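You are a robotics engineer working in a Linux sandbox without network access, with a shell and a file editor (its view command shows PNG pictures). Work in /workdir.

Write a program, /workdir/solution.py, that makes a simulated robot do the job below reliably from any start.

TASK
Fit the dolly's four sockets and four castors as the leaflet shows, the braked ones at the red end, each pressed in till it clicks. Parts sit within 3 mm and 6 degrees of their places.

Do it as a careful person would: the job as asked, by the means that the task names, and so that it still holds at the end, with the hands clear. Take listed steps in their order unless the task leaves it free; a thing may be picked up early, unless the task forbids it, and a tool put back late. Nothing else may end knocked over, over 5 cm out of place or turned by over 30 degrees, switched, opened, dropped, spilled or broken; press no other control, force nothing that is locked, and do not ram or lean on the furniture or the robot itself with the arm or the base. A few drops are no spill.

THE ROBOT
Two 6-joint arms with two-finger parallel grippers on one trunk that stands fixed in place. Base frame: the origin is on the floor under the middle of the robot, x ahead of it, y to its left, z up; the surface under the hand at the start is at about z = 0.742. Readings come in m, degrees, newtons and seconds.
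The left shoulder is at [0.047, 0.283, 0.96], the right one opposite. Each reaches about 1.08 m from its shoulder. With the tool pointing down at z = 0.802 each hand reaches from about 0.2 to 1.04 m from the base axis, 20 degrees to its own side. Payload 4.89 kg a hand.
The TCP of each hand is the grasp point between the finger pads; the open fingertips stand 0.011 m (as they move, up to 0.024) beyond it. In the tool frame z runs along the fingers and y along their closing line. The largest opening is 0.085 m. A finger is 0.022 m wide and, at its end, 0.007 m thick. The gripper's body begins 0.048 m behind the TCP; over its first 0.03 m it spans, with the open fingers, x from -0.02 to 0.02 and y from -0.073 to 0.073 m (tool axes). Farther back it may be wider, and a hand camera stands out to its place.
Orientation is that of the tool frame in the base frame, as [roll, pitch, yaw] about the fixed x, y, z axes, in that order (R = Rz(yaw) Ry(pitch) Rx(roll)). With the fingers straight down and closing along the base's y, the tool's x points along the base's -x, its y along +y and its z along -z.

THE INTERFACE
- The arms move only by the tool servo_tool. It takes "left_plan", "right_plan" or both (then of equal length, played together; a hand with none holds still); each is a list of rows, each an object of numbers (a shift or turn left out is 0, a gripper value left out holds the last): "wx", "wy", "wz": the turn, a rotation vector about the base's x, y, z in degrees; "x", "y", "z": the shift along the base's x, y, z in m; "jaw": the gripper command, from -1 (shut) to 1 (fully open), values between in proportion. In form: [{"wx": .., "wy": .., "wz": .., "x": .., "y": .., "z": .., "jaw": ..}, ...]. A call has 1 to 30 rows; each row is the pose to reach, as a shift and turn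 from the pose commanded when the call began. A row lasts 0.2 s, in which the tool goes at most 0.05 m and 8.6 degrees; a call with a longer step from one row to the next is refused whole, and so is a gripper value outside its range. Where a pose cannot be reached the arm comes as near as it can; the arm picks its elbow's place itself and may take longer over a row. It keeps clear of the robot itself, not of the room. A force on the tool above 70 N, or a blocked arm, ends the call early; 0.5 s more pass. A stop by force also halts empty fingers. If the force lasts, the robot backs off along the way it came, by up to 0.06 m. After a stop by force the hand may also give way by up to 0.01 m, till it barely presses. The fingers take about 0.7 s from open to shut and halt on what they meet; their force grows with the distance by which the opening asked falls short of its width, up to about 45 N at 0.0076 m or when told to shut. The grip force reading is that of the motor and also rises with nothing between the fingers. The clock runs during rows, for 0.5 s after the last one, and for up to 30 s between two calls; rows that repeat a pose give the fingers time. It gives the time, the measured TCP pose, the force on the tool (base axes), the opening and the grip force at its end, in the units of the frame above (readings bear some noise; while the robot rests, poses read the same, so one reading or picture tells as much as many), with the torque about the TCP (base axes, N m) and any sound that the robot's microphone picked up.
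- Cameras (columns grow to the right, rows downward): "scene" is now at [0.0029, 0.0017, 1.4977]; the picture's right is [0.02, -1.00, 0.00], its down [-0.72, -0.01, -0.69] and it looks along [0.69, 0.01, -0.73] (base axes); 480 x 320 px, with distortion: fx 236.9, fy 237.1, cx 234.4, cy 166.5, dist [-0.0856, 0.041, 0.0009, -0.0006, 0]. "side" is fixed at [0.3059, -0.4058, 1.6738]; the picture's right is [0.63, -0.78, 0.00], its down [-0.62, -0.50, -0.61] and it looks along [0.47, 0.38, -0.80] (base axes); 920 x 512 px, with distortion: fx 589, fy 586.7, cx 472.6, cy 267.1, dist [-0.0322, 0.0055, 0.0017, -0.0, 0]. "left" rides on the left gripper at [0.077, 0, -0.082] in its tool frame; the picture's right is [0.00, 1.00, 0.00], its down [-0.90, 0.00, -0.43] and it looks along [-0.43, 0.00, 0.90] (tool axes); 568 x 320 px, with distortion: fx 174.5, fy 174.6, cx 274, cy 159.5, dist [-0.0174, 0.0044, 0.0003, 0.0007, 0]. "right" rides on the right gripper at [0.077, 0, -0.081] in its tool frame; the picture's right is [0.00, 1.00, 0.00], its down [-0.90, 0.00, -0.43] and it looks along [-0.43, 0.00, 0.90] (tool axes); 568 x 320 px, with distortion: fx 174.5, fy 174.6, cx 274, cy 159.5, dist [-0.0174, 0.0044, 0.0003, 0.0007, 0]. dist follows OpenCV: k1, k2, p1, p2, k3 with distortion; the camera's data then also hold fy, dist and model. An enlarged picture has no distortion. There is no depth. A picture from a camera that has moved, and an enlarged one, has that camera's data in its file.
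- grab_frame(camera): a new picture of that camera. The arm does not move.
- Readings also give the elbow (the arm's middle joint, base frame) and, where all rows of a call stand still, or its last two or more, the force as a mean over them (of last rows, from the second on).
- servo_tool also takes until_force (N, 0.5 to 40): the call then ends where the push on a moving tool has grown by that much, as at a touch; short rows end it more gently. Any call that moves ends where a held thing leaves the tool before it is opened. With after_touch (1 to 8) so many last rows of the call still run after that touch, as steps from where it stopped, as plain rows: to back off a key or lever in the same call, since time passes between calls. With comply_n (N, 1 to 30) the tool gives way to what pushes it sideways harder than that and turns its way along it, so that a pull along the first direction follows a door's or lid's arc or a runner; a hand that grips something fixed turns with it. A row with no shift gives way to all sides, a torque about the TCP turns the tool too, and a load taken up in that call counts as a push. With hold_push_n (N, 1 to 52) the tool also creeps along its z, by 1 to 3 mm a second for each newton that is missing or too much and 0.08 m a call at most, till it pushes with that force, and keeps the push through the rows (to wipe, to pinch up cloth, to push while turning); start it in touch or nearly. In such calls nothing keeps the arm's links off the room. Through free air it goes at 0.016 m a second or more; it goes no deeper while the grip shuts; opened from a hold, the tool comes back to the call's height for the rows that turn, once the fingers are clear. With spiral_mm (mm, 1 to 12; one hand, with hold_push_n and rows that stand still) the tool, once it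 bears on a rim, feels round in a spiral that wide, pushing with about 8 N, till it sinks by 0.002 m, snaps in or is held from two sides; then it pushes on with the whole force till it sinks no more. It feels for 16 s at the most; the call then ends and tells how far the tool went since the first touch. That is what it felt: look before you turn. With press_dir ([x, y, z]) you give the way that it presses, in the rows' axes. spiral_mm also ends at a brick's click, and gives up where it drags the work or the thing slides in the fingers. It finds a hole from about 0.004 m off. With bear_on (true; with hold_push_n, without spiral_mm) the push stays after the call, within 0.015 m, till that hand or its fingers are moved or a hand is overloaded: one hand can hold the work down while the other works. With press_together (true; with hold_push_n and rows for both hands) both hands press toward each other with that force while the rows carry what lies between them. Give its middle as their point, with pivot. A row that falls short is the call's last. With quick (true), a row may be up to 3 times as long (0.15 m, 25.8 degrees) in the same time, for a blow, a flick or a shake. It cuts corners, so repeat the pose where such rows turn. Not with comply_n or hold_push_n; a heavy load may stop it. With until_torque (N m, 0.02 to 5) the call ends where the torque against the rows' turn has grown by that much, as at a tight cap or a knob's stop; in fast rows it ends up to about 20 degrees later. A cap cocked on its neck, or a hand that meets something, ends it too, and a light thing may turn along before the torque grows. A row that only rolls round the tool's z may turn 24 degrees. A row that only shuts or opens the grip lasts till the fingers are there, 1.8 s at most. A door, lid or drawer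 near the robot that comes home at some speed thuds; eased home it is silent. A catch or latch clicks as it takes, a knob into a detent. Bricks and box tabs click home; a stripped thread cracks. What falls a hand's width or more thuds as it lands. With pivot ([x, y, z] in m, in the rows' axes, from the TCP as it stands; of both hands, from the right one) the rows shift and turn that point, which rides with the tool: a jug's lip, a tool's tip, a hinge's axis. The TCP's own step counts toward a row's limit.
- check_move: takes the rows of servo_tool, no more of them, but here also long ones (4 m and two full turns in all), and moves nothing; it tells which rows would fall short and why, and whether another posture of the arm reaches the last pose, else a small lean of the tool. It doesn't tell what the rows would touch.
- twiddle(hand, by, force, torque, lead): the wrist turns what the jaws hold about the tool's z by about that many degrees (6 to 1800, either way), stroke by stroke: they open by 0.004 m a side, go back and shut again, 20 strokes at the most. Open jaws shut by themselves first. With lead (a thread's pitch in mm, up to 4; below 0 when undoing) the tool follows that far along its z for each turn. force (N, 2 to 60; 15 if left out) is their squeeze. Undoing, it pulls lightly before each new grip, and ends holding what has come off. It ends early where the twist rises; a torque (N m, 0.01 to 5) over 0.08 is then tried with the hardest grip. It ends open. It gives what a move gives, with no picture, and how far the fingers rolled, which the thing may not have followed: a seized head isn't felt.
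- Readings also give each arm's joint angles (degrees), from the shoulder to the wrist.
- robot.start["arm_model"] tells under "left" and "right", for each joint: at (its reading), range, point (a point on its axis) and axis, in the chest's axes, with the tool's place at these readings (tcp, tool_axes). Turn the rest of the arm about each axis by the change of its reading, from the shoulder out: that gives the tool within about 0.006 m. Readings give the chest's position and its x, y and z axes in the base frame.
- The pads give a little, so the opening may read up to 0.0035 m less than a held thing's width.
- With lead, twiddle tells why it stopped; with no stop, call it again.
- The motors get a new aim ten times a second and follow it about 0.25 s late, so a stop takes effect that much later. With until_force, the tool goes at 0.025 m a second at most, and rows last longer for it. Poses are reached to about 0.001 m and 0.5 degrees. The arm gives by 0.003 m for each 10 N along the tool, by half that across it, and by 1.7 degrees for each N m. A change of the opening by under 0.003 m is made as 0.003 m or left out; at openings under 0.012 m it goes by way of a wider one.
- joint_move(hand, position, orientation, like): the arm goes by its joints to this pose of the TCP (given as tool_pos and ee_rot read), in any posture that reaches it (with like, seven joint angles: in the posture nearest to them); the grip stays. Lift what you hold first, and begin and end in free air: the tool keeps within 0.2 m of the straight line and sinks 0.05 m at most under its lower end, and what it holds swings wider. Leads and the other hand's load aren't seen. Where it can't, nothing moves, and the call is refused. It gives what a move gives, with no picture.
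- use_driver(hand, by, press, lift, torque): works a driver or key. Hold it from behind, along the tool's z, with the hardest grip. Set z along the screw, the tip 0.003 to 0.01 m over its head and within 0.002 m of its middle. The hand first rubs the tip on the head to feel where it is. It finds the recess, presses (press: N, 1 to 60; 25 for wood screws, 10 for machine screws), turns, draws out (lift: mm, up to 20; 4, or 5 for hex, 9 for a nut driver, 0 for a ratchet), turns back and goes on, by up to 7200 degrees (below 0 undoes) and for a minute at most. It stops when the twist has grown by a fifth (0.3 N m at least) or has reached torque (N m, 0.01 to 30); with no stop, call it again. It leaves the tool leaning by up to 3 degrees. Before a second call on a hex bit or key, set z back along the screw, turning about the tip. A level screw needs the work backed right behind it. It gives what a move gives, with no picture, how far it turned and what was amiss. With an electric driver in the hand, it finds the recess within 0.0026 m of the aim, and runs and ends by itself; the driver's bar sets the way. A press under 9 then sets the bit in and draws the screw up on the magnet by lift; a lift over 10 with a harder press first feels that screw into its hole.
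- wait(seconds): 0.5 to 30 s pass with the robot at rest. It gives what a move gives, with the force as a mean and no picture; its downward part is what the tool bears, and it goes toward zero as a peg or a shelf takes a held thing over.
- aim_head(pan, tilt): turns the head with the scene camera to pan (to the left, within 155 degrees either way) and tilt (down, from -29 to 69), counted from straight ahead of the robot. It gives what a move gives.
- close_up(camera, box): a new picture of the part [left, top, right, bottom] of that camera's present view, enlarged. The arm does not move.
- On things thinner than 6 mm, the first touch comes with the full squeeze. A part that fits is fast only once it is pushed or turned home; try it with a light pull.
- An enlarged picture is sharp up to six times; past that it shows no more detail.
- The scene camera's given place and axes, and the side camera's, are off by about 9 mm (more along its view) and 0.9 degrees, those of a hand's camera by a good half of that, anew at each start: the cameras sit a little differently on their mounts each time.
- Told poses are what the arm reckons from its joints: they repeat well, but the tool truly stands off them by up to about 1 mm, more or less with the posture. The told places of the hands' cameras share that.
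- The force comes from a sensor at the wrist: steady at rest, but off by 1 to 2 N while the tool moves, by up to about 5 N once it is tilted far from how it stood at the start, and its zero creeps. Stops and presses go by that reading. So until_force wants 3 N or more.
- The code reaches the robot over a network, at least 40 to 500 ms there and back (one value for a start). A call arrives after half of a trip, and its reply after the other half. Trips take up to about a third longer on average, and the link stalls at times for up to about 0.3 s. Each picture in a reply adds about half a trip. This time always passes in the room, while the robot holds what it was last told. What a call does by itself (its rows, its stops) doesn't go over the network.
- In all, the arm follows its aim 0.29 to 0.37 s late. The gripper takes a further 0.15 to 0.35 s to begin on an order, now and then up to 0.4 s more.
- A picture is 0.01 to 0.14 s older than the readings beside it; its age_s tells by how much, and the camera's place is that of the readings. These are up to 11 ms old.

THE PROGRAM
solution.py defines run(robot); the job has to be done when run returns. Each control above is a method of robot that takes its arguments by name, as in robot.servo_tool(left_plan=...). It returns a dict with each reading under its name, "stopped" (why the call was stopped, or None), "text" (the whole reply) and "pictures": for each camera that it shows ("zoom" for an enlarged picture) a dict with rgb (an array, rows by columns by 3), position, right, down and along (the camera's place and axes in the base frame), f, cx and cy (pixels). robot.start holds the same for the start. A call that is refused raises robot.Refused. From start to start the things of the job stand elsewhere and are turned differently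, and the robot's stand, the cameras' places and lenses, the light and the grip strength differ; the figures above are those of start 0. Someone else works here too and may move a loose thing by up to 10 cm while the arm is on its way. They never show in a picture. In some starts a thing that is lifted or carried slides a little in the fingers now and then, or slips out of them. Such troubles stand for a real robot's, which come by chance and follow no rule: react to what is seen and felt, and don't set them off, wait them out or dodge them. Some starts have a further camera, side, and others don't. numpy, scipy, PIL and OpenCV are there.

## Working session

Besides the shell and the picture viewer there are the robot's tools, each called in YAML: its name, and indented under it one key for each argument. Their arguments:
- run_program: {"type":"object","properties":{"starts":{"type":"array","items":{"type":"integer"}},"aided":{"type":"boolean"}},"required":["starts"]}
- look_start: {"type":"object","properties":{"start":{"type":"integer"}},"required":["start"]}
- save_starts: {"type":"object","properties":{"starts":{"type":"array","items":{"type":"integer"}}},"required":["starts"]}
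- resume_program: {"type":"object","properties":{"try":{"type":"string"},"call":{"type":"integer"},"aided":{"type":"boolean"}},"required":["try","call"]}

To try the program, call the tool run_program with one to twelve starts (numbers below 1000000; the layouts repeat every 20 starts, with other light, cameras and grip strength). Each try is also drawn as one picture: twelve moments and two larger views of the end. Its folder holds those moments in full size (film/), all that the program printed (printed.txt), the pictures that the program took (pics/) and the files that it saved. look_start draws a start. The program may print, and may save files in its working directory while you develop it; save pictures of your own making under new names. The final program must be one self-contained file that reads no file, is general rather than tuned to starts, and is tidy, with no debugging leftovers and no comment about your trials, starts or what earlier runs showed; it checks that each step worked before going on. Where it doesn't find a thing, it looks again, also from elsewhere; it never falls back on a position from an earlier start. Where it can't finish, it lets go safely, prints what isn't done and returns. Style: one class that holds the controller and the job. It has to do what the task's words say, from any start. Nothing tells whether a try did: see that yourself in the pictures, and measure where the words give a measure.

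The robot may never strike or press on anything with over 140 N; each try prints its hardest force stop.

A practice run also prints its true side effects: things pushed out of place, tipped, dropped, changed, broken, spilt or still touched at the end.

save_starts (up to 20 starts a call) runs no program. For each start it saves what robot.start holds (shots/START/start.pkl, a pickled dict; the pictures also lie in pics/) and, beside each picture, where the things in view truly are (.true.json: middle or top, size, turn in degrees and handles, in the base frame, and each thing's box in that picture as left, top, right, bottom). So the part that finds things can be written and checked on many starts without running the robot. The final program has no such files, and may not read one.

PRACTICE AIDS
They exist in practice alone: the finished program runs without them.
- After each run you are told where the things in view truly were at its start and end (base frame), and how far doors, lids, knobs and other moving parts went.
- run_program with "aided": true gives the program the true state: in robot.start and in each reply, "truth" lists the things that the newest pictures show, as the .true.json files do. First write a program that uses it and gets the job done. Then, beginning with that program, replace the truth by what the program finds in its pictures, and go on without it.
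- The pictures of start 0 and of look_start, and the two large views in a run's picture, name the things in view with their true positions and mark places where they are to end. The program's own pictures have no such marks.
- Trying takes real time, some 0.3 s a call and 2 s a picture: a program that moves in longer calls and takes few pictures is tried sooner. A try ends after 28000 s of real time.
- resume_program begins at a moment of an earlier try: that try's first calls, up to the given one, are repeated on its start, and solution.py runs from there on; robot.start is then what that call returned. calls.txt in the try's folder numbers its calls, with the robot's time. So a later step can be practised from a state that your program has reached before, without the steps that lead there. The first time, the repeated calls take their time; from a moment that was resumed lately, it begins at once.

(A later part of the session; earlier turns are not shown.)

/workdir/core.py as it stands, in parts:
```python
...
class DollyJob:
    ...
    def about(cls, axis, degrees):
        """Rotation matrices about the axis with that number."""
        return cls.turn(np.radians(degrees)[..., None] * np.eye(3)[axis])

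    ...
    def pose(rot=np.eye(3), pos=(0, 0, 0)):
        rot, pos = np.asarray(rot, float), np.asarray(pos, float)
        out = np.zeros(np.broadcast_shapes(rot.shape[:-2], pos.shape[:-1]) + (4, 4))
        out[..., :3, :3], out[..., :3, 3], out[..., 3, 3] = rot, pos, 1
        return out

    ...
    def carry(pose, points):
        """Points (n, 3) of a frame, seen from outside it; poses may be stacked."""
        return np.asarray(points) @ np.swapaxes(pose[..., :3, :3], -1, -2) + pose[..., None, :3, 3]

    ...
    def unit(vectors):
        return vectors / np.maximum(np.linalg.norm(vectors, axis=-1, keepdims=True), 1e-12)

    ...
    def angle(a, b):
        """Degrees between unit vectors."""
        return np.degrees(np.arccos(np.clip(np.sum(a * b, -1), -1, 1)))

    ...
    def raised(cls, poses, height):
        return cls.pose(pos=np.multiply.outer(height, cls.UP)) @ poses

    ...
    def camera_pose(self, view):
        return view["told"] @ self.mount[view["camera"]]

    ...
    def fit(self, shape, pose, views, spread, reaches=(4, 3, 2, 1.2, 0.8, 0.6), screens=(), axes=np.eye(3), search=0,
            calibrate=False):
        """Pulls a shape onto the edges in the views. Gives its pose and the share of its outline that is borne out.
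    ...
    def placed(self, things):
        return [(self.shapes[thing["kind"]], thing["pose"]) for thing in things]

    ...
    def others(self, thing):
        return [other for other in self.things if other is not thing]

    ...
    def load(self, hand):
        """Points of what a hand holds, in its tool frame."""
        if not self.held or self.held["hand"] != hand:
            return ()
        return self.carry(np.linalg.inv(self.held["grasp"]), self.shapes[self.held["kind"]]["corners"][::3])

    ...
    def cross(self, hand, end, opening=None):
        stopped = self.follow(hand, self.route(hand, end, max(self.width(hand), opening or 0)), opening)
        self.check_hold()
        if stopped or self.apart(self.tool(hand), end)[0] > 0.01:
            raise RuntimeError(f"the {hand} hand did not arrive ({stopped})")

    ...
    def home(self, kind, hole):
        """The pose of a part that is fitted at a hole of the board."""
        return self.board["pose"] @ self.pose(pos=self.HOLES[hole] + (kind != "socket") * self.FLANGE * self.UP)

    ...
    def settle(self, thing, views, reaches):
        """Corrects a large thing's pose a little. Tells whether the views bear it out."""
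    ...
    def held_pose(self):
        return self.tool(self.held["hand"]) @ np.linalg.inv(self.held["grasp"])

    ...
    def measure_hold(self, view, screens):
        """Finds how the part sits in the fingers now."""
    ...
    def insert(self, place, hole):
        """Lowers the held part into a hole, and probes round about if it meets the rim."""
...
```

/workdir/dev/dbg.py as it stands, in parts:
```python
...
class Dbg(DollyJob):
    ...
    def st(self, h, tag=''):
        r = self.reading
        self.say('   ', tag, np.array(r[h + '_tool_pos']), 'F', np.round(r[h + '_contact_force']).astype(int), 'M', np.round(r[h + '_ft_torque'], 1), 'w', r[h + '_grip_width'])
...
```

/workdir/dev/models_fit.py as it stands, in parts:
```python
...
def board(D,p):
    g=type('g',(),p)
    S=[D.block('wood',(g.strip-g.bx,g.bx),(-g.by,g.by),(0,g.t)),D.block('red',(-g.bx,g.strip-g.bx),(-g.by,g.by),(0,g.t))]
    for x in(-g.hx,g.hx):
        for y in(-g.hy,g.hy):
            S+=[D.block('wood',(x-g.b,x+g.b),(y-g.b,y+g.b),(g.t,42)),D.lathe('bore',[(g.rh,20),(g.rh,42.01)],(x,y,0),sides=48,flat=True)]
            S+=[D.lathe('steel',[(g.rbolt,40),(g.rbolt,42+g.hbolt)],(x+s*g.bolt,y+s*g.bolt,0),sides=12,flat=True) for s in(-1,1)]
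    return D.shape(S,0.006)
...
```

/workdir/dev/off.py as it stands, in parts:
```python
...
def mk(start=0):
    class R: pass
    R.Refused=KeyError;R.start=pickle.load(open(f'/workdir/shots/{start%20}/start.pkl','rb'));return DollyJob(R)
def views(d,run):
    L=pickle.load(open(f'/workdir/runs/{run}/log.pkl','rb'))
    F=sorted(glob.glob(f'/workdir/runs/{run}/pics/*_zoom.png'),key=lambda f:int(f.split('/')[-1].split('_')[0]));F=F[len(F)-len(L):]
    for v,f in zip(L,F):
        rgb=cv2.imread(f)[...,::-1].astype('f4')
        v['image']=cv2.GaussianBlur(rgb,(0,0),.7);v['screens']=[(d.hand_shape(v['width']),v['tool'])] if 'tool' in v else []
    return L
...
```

View /workdir/tmp/a.png

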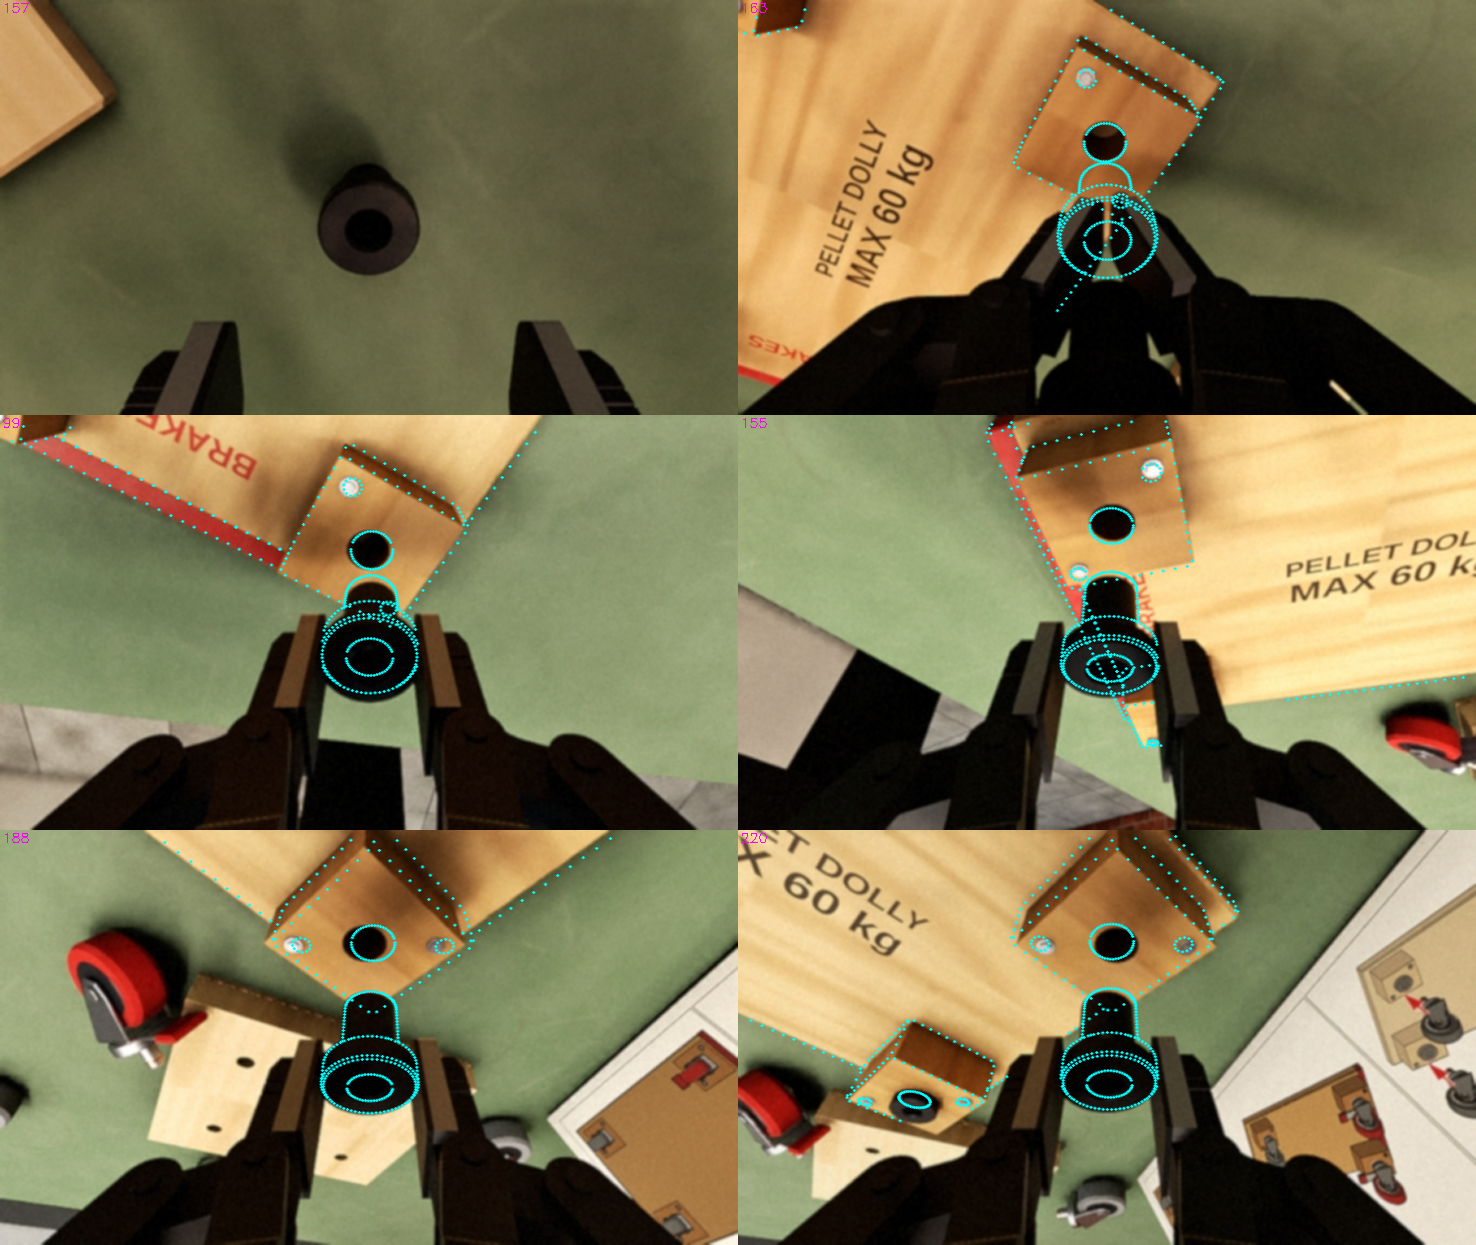

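```bash
cd /workdir; cat > tmp/h2.py <<'E'
import sys,re,copy; sys.path.insert(0,'/workdir/dev')
from off import *
cases=[]
for s in (0,201,104,110,116,119):
    d=mk(s); L=views(d,'019_start%d'%s)
    notes=open('runs/019_start%d/notes.txt'%s).read().split('\n')
    ev=[(int(l.split()[0]),l) for l in notes if re.match(r' *\d+ ',l)]
    board0=None
    for i,v in enumerate(L):
        if 'furnish' in v['tag'] or 'survey' in v['tag']: board0=None
        elif board0 is None: board0=v['things'][0]['pose'].copy()
        if v['tag'][:2]!=['hover','insert']: continue
        if L[i-1]['tag'][:1]==['hover']: continue
        nxt=[l for n,l in ev if n>=v['n'] and (' inserted' in l or 'SURVEY' in l or ('  hold' in l and n>v['n']+2))]
        d.mount[v['camera']]=v['mount']; d.things=copy.deepcopy(v['things']); d.board=d.things[0]; d.fitted={}
        d.held=copy.deepcopy(v['held']); d.tool=lambda h,T=v['tool']:T; d.width=lambda h,w=v['width']:w
        kind=d.held['kind']
        hole=np.argmin([np.linalg.norm((d.home(kind,h)-d.held_pose())[:2,3]) for h in range(4)])
        ob=np.linalg.solve(d.board['pose'],d.raised(d.held_pose(),-0.05))
        d.measure_hold(v,[]); g=d.held['grasp']
        T=None
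        if nxt and ' inserted' in nxt[0]:
            T=d.board['pose']@ob@g; T[:3,3]=[float(x) for x in re.search(r'\[(.*?)\]',nxt[0]).group(1).split()]
        tr=None
        if kind=='socket':
            P=d.held_pose()[:3,3]
            tr=min((np.array(t['centre']) for t in v['truth'] if 'socket' in t['name'] and 'holder' not in t['name']),key=lambda c:np.linalg.norm(c-P))
            H=[np.array(t['centre']) for w in L[i+1:] for t in w['truth'] if t['name']=='castor socket' and np.linalg.norm(np.array(t['centre'])-d.home(kind,hole)[:3,3])<0.012]
            tr=(tr,H[0]) if H and abs(tr[2]-P[2])<0.02 else None
        if T is not None or tr: cases.append(dict(s=s,v=v,hole=hole,T=T,tr=tr,board0=board0))
pickle.dump(cases,open('tmp/cases.pkl','wb')); print(len(cases))
E
python3 tmp/h2.py
cat > tmp/h3.py <<'E'
import sys,re,copy; sys.path.insert(0,'/workdir/dev')
from off import *
C=pickle.load(open('tmp/cases.pkl','rb')); d=mk(0)
def ev(name,est,show=False):
    E=[]
    for c in C:
        v=dict(c['v']); v['screens']=list(v['screens'][:1])
        d.mount[v['camera']]=v['mount']; d.things=copy.deepcopy(v['things']); d.board=d.things[0]; d.fitted={}; d.board['pose']=c['board0'].copy()
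        d.held=copy.deepcopy(v['held']); d.tool=lambda h,T=v['tool']:T; d.width=lambda h,w=v['width']:w
        kind=d.held['kind']; B,info=est(v,kind)
        hole=(B@d.pose(pos=d.HOLES[c['hole']]))[:3,3]
        if c['T'] is not None: e=(d.carry(c['T']@np.linalg.inv(d.held['grasp']),[[0,0,-0.012]])[0]-hole)
        else: e=(d.carry(d.held_pose(),[[0,0,-0.008]])[0]-c['tr'][0])-(hole-c['tr'][1])
        s=d.held_pose()[:3,3]-d.camera_pose(v)[:3,3]; u=d.unit(s*[1,1,0]); w=np.cross(d.UP,u)
        E.append([1000*e@u,1000*e@w,d.angle(d.unit(s),-d.UP)])
        if show: print(c['s'],v['n'],kind,'T' if c['T'] is not None else '-',np.round(E[-1],1),info)
    E=np.array(E); r=np.hypot(E[:,0],E[:,1]); st=E[:,2]<55
    print(name,'steep',st.sum(),'mean',E[st,:2].mean(0).round(2),'rms',np.sqrt((E[st,:2]**2).mean(0)).round(2),'| flat mean',E[~st,:2].mean(0).round(2),'rms',np.sqrt((E[~st,:2]**2).mean(0)).round(2),'| <1:',(r<1).sum(),'>2:',(r>2).sum(),'max',r.max().round(1))
def old(v,kind):
    e=d.measure_hold(v,[]); v['screens'].append((d.shapes[kind],d.held_pose())); d.settle(d.board,[v],(5,3,2,1,.7)); return d.board['pose'],round(e,2)
def none(v,kind): return d.board['pose'],''
def new(ps=7e-4,bs=1e-3,size=0.01,rot=(1,1.5,1),yaw=0.3):
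    def f(v,kind):
        d.SIZE_ERROR=size
        tool=v['tool']; P,e=d.fit(d.shapes[kind],d.held_pose(),[v],[ps]*3+list(rot),axes=tool[:3,:3]); d.held['grasp']=np.linalg.solve(P,tool)
        v['screens'].append((d.shapes[kind],P))
        B,e2=d.fit(d.shapes['board'],d.board['pose'],[v],[bs]*3+[.01,.01,yaw],(5,3,2,1,.7),d.placed(d.others(d.board)))
        d.SIZE_ERROR=0.01
        return B,(round(e,2),round(e2,2))
    return f
if __name__=='__main__':
    ev('none',none); ev('old',old); ev('new',new(),True); ev('new size .03',new(size=.03))
E
python3 tmp/h3.py
```

```text
46
none steep 32 mean [0.04 0.16] rms [1.14 1.03] | flat mean [ 0.23 -0.29] rms [1.51 0.73] | <1: 18 >2: 8 max 3.6
old steep 32 mean [ 0.09 -0.03] rms [0.73 0.41] | flat mean [ 1.11 -0.  ] rms [1.64 0.62] | <1: 31 >2: 3 max 3.9
0 99 socket T [-0.5 -0.6 37. ] (np.float64(0.67), np.float64(0.79))
0 119 socket T [ 0.6  0.1 36.6] (np.float64(0.62), np.float64(0.68))
0 139 socket T [ 0.1  0.1 36.1] (np.float64(0.66), np.float64(0.68))
0 159 socket T [ 0.   0.2 21.3] (np.float64(0.66), np.float64(0.8))
0 179 braked T [-0.2 -0.3 29.2] (np.float64(0.61), np.float64(0.68))
0 216 braked T [-1.2  0.1 79.2] (np.float64(0.63), np.float64(0.82))
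0 243 plain T [ 0.5 -0.4 29.2] (np.float64(0.59), np.float64(0.69))
0 260 plain T [-1.6 -1.3 79.4] (np.float64(0.72), np.float64(0.7))
201 121 socket T [-0.1 -0.2 34.9] (np.float64(0.6), np.float64(0.77))
201 142 socket T [ 0.  -0.1 35.4] (np.float64(0.56), np.float64(0.76))
201 204 socket T [ 0.1 -0.2 34.9] (np.float64(0.61), np.float64(0.8))
201 224 socket T [-1.6  0.9 23.3] (np.float64(0.76), np.float64(0.69))
201 248 braked T [-0.4 -0.2 33.1] (np.float64(0.77), np.float64(0.81))
201 285 braked T [ 0.  -0.7 65.9] (np.float64(0.71), np.float64(0.77))
201 313 plain T [-0.4  0.  28.9] (np.float64(0.62), np.float64(0.64))
201 330 plain T [0.9 2.7 9.9] (np.float64(0.55), np.float64(0.79))
104 97 socket T [-0.1  0.3 35.4] (np.float64(0.71), np.float64(0.74))
104 118 socket T [ 0.2 -0.5 35.5] (np.float64(0.69), np.float64(0.73))
104 138 socket T [-0.1  0.5 50.2] (np.float64(0.65), np.float64(0.77))
104 159 socket T [0.1 0.6 9.2] (np.float64(0.79), np.float64(0.71))
104 181 braked T [ 1.8 -0.  79.5] (np.float64(0.67), np.float64(0.87))
104 230 braked T [-0.2  0.9 79.2] (np.float64(0.7), np.float64(0.81))
104 261 plain T [-0.7  0.9 65.5] (np.float64(0.79), np.float64(0.75))
104 336 plain T [ 2.4 -2.4  7.3] (np.float64(0.54), np.float64(0.91))
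110 98 socket T [-2.6  0.1 37.8] (np.float64(0.23), np.float64(0.71))
110 120 socket T [-0.5 -0.2 38.2] (np.float64(0.71), np.float64(0.74))
110 140 socket T [ 0.7 -0.2 38.1] (np.float64(0.73), np.float64(0.67))
110 180 socket T [-0.5 -0.2 94.3] (np.float64(0.77), np.float64(0.79))
110 201 braked T [ 3.6  0.1 27.5] (np.float64(0.59), np.float64(0.68))
110 217 braked T [ 0.2 -0.6 18.1] (np.float64(0.71), np.float64(0.82))
110 243 plain T [-0.2 -0.1 40.5] (np.float64(0.59), np.float64(0.67))
116 99 socket T [-0.1  0.2 36.7] (np.float64(0.75), np.float64(0.71))
116 120 socket T [ 0.3  0.4 37.3] (np.float64(0.75), np.float64(0.71))
116 141 socket T [-0.3  0.2 21.3] (np.float64(0.77), np.float64(0.84))
116 182 socket - [ 0.4 -0.2 80.6] (np.float64(0.73), np.float64(0.79))
116 285 socket - [ 1.1 -0.8 95.5] (np.float64(0.78), np.float64(0.8))
116 363 socket - [ 1.4 -0.5 95.6] (np.float64(0.76), np.float64(0.81))
116 441 socket T [ 0.6  0.2 80.4] (np.float64(0.73), np.float64(0.75))
116 474 braked T [-1.4 -0.5 28.4] (np.float64(0.69), np.float64(0.64))
119 99 socket T [ 1.5  0.1 38.6] (np.float64(0.68), np.float64(0.77))
119 155 socket T [ 0.4  0.2 53.2] (np.float64(0.8), np.float64(0.77))
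119 188 socket T [ 1.3  0.3 53.2] (np.float64(0.73), np.float64(0.64))
119 220 socket T [ 0.8 -0.4 53.6] (np.float64(0.71), np.float64(0.71))
119 251 braked T [-1.  -0.3 79.1] (np.float64(0.75), np.float64(0.77))
119 342 plain T [-1.2  0.1 66.1] (np.float64(0.77), np.float64(0.75))
119 387 plain T [-0.8  0.4 66.5] (np.float64(0.75), np.float64(0.72))
new steep 32 mean [0.16 0.01] rms [1.08 0.72] | flat mean [-0.14 -0.1 ] rms [1.02 0.6 ] | <1: 30 >2: 5 max 3.6
new size .03 steep 32 mean [0.13 0.02] rms [0.96 0.66] | flat mean [-0.06 -0.12] rms [1.04 0.62] | <1: 30 >2: 4 max 3.3
```

```bash
cd /workdir; cat > tmp/h4.py <<'E'
from h3 import *
def board(v,kind,bs=1e-3,yaw=.3):
    v['screens'].append((d.shapes[kind],d.held_pose()))
    return d.fit(d.shapes['board'],d.board['pose'],[v],[bs]*3+[.01,.01,yaw],(5,3,2,1,.7),d.placed(d.others(d.board)))
def a(v,kind):
    e=d.measure_hold(v,[]); B,e2=board(v,kind); return B,(round(e,2),round(e2,2))
def b(spread,size=.01,search=6,bs=1e-3,reaches=(4,3,2,1.2,.8,.6)):
    def f(v,kind):
        d.SIZE_ERROR=size
        tool=v['tool']; P,e=d.fit(d.shapes[kind],d.held_pose(),[v],spread,reaches,axes=tool[:3,:3],search=search); d.held['grasp']=np.linalg.solve(P,tool)
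        d.SIZE_ERROR=.01
        B,e2=board(v,kind,bs); return B,(round(e,2),round(e2,2))
    return f
if __name__=='__main__':
    ev('old hold + iso',a)
    for sp in ([7e-4]*3+[1,1.5,1],[1e-3,7e-4,1e-3,2,3,2],[2e-3,1e-3,2e-3,2,4,2]):
        for size in (.01,.03):
            for search in (0,6): ev(f'{sp} {size} {search}',b(sp,size,search))
E
cd tmp; sed -i "s|'tmp/cases.pkl'|'/workdir/tmp/cases.pkl'|" h3.py; python3 h4.py
```

```text
old hold + iso steep 32 mean [-0.01 -0.01] rms [0.62 0.42] | flat mean [-0.14 -0.1 ] rms [1.02 0.6 ] | <1: 32 >2: 1 max 2.0
[0.0007, 0.0007, 0.0007, 1, 1.5, 1] 0.01 0 steep 32 mean [0.16 0.01] rms [1.08 0.72] | flat mean [-0.14 -0.1 ] rms [1.02 0.6 ] | <1: 30 >2: 5 max 3.6
[0.0007, 0.0007, 0.0007, 1, 1.5, 1] 0.01 6 steep 32 mean [ 0.04 -0.03] rms [0.62 0.44] | flat mean [-0.11 -0.1 ] rms [0.97 0.6 ] | <1: 34 >2: 0 max 1.9
[0.0007, 0.0007, 0.0007, 1, 1.5, 1] 0.03 0 steep 32 mean [0.05 0.03] rms [0.99 0.63] | flat mean [-0.17 -0.1 ] rms [0.94 0.6 ] | <1: 31 >2: 3 max 3.3
[0.0007, 0.0007, 0.0007, 1, 1.5, 1] 0.03 6 steep 32 mean [ 0.04 -0.08] rms [0.8  0.57] | flat mean [-0.18 -0.1 ] rms [0.95 0.6 ] | <1: 33 >2: 1 max 3.3
[0.001, 0.0007, 0.001, 2, 3, 2] 0.01 0 steep 32 mean [ 0.23 -0.01] rms [1.16 0.74] | flat mean [-0.17 -0.1 ] rms [1.16 0.59] | <1: 29 >2: 5 max 4.3
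[0.001, 0.0007, 0.001, 2, 3, 2] 0.01 6 steep 32 mean [0.09 0.04] rms [0.67 0.59] | flat mean [-0.2 -0.1] rms [1.18 0.59] | <1: 31 >2: 2 max 2.9
[0.001, 0.0007, 0.001, 2, 3, 2] 0.03 0 steep 32 mean [ 0.12 -0.01] rms [1.12 0.74] | flat mean [-0.25 -0.11] rms [1.04 0.59] | <1: 30 >2: 4 max 3.8
[0.001, 0.0007, 0.001, 2, 3, 2] 0.03 6 steep 32 mean [-0.04 -0.02] rms [0.72 0.38] | flat mean [-0.24 -0.11] rms [1.03 0.59] | <1: 33 >2: 0 max 2.0
[0.002, 0.001, 0.002, 2, 4, 2] 0.01 0 steep 32 mean [ 0.34 -0.01] rms [1.19 0.81] | flat mean [-0.22 -0.1 ] rms [1.32 0.59] | <1: 27 >2: 6 max 4.6
[0.002, 0.001, 0.002, 2, 4, 2] 0.01 6 steep 32 mean [0.19 0.04] rms [0.67 0.63] | flat mean [-0.15 -0.11] rms [1.41 0.59] | <1: 28 >2: 3 max 3.0
[0.002, 0.001, 0.002, 2, 4, 2] 0.03 0 steep 32 mean [ 0.08 -0.01] rms [0.82 0.74] | flat mean [-0.35 -0.11] rms [1.07 0.59] | <1: 31 >2: 3 max 3.5
[0.002, 0.001, 0.002, 2, 4, 2] 0.03 6 steep 32 mean [-0.   -0.02] rms [0.7  0.39] | flat mean [-0.25 -0.11] rms [1.15 0.59] | <1: 32 >2: 1 max 2.2
```

```bash
cd /workdir/tmp; cat > h5.py <<'E'
from h4 import *
def hold(v,kind,turns=(0,-12,12,-24,24),gain=.06,search=12,sp=[0.003,7e-4,0.003,2,6,2]):
    tool=v['tool']; shape=d.shapes[kind]; pose=d.held_pose()
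    best,edges=d.fit(shape,pose,[v],[7e-4]*3+[1,1.5,1],axes=tool[:3,:3],search=6); which=None
    pads=tool@d.pose(pos=(0,0,.012))
    for turn in turns:
        start=pads@d.pose(d.about(1,turn))@np.linalg.solve(pads,pose)
        slid,more=d.fit(shape,start,[v],sp,axes=tool[:3,:3],search=search)
        if more-gain>edges: best,edges,which=slid,more-gain,turn
    d.held['grasp']=np.linalg.solve(best,tool); return edges,which
def f(**k):
    def g(v,kind):
        e,w=hold(v,kind,**k); B,e2=board(v,kind); return B,(round(e,2),w)
    return g
rng=np.random.default_rng(1)
def slid(mm,deg,**k):
    def g(v,kind):
        pads=d.pose(pos=(0,0,.012)); a=rng.uniform(0,6.28); t=rng.uniform(-deg,deg)
        d.held['grasp']=d.held['grasp']@pads@d.pose(d.about(1,t),mm/1000*np.array([np.cos(a),0,np.sin(a)]))@np.linalg.inv(pads)
        e,w=hold(v,kind,**k); B,e2=board(v,kind); return B,(round(float(e),2),w,round(t))
    return g
if __name__=='__main__':
    t=time.time(); ev('plain',f()); print(time.time()-t)
    ev('slid 4 8',slid(4,8)); ev('slid 8 20',slid(8,20),True)
E
python3 h5.py
```

```text
plain steep 32 mean [ 0.04 -0.03] rms [0.62 0.44] | flat mean [-0.11 -0.1 ] rms [0.97 0.6 ] | <1: 34 >2: 0 max 1.9
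24.263678312301636
slid 4 8 steep 32 mean [ 0.86 -0.04] rms [1.68 0.95] | flat mean [ 0.11 -0.11] rms [3.02 0.66] | <1: 20 >2: 13 max 6.1
0 99 socket T [-3.8 -0.5 36.3] (0.5, -24, -20)
0 119 socket T [-2.9  0.2 35.8] (0.46, -12, -3)
0 139 socket T [ 0.6  0.1 36.1] (0.61, 12, 5)
0 159 socket T [ 1.5  0.5 21.3] (0.46, 0, 9)
0 179 braked T [-0.4 -0.1 29.2] (0.58, 12, -3)
0 216 braked T [ 2.5  0.4 79.7] (0.55, 0, 5)
0 243 plain T [-0.3 -1.3 28.1] (0.5, 12, -6)
0 260 plain T [-0.1 -1.3 79.6] (0.67, -24, -12)
201 121 socket T [ 0.7 -0.2 35. ] (0.54, -12, -10)
201 142 socket T [-0.2 -0.1 35.4] (0.5, -12, -17)
201 204 socket T [-0.9 -0.1 34.9] (0.49, 24, 11)
201 224 socket T [-1.2  0.9 23.3] (0.7, -12, -15)
201 248 braked T [ 1.7  0.6 34.3] (0.58, -12, -3)
201 285 braked T [ 1.  -0.6 65.9] (0.64, 0, -2)
201 313 plain T [ 4.4  0.4 30.3] (0.56, 12, 14)
201 330 plain T [ 2.4  4.4 10.1] (0.54, 0, -5)
104 97 socket T [-0.7  0.3 35.4] (0.65, 0, -5)
104 118 socket T [ 0.6 -0.5 35.5] (0.63, -24, -12)
104 138 socket T [-0.9  0.5 50.2] (0.59, 0, -7)
104 159 socket T [0.1 0.4 9.2] (0.72, 0, 3)
104 181 braked T [ 2.9  0.  79.6] (0.6, 12, 11)
104 230 braked T [ 0.1  1.  79. ] (0.6, 12, 10)
104 261 plain T [-1.1  0.9 65.4] (0.73, 24, 17)
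104 336 plain T [ 2.4 -3.1  7.2] (0.57, 0, 0)
110 98 socket T [ 1.5 -0.  40. ] (0.74, None, 0)
110 120 socket T [-0.3 -0.2 38.2] (0.65, -12, -15)
110 140 socket T [ 0.6 -0.2 38.1] (0.67, 12, 11)
110 180 socket T [-1.9 -0.1 94.6] (0.7, 12, 11)
110 201 braked T [-0.7  0.  26.3] (0.6, -12, -14)
110 217 braked T [ 0.5 -0.7 18.1] (0.66, -12, -4)
110 243 plain T [18.4  1.3 45.1] (0.5, -24, 14)
116 99 socket T [ 0.1  0.2 36.7] (0.7, 0, 9)
116 120 socket T [-1.8  0.4 37.3] (0.74, None, -4)
116 141 socket T [-0.7  0.2 21.3] (0.7, 12, 14)
116 182 socket - [ 0.1 -0.2 80.6] (0.67, 12, 19)
116 285 socket - [ 1.5 -0.8 95.5] (0.72, 12, 8)
116 363 socket - [ 1.5 -0.5 95.5] (0.71, -12, -8)
116 441 socket T [-3.   0.3 80.3] (0.63, 12, 18)
116 474 braked T [-1.4 -0.3 28.4] (0.59, 24, 20)
119 99 socket T [ 1.5  0.1 38.6] (0.62, 0, -6)
119 155 socket T [ 0.8  0.2 53.2] (0.74, 0, -5)
119 188 socket T [-0.1  0.3 53.2] (0.67, 0, 0)
119 220 socket T [ 1.9 -0.4 53.6] (0.66, 0, 0)
119 251 braked T [-0.4 -0.3 79.1] (0.69, -12, -9)
119 342 plain T [-1.4  0.1 66. ] (0.71, 12, -2)
119 387 plain T [-1.6  0.3 66.5] (0.68, 12, 16)
slid 8 20 steep 32 mean [0.73 0.1 ] rms [3.61 1.05] | flat mean [ 0.   -0.06] rms [1.66 0.6 ] | <1: 20 >2: 9 max 18.4
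```

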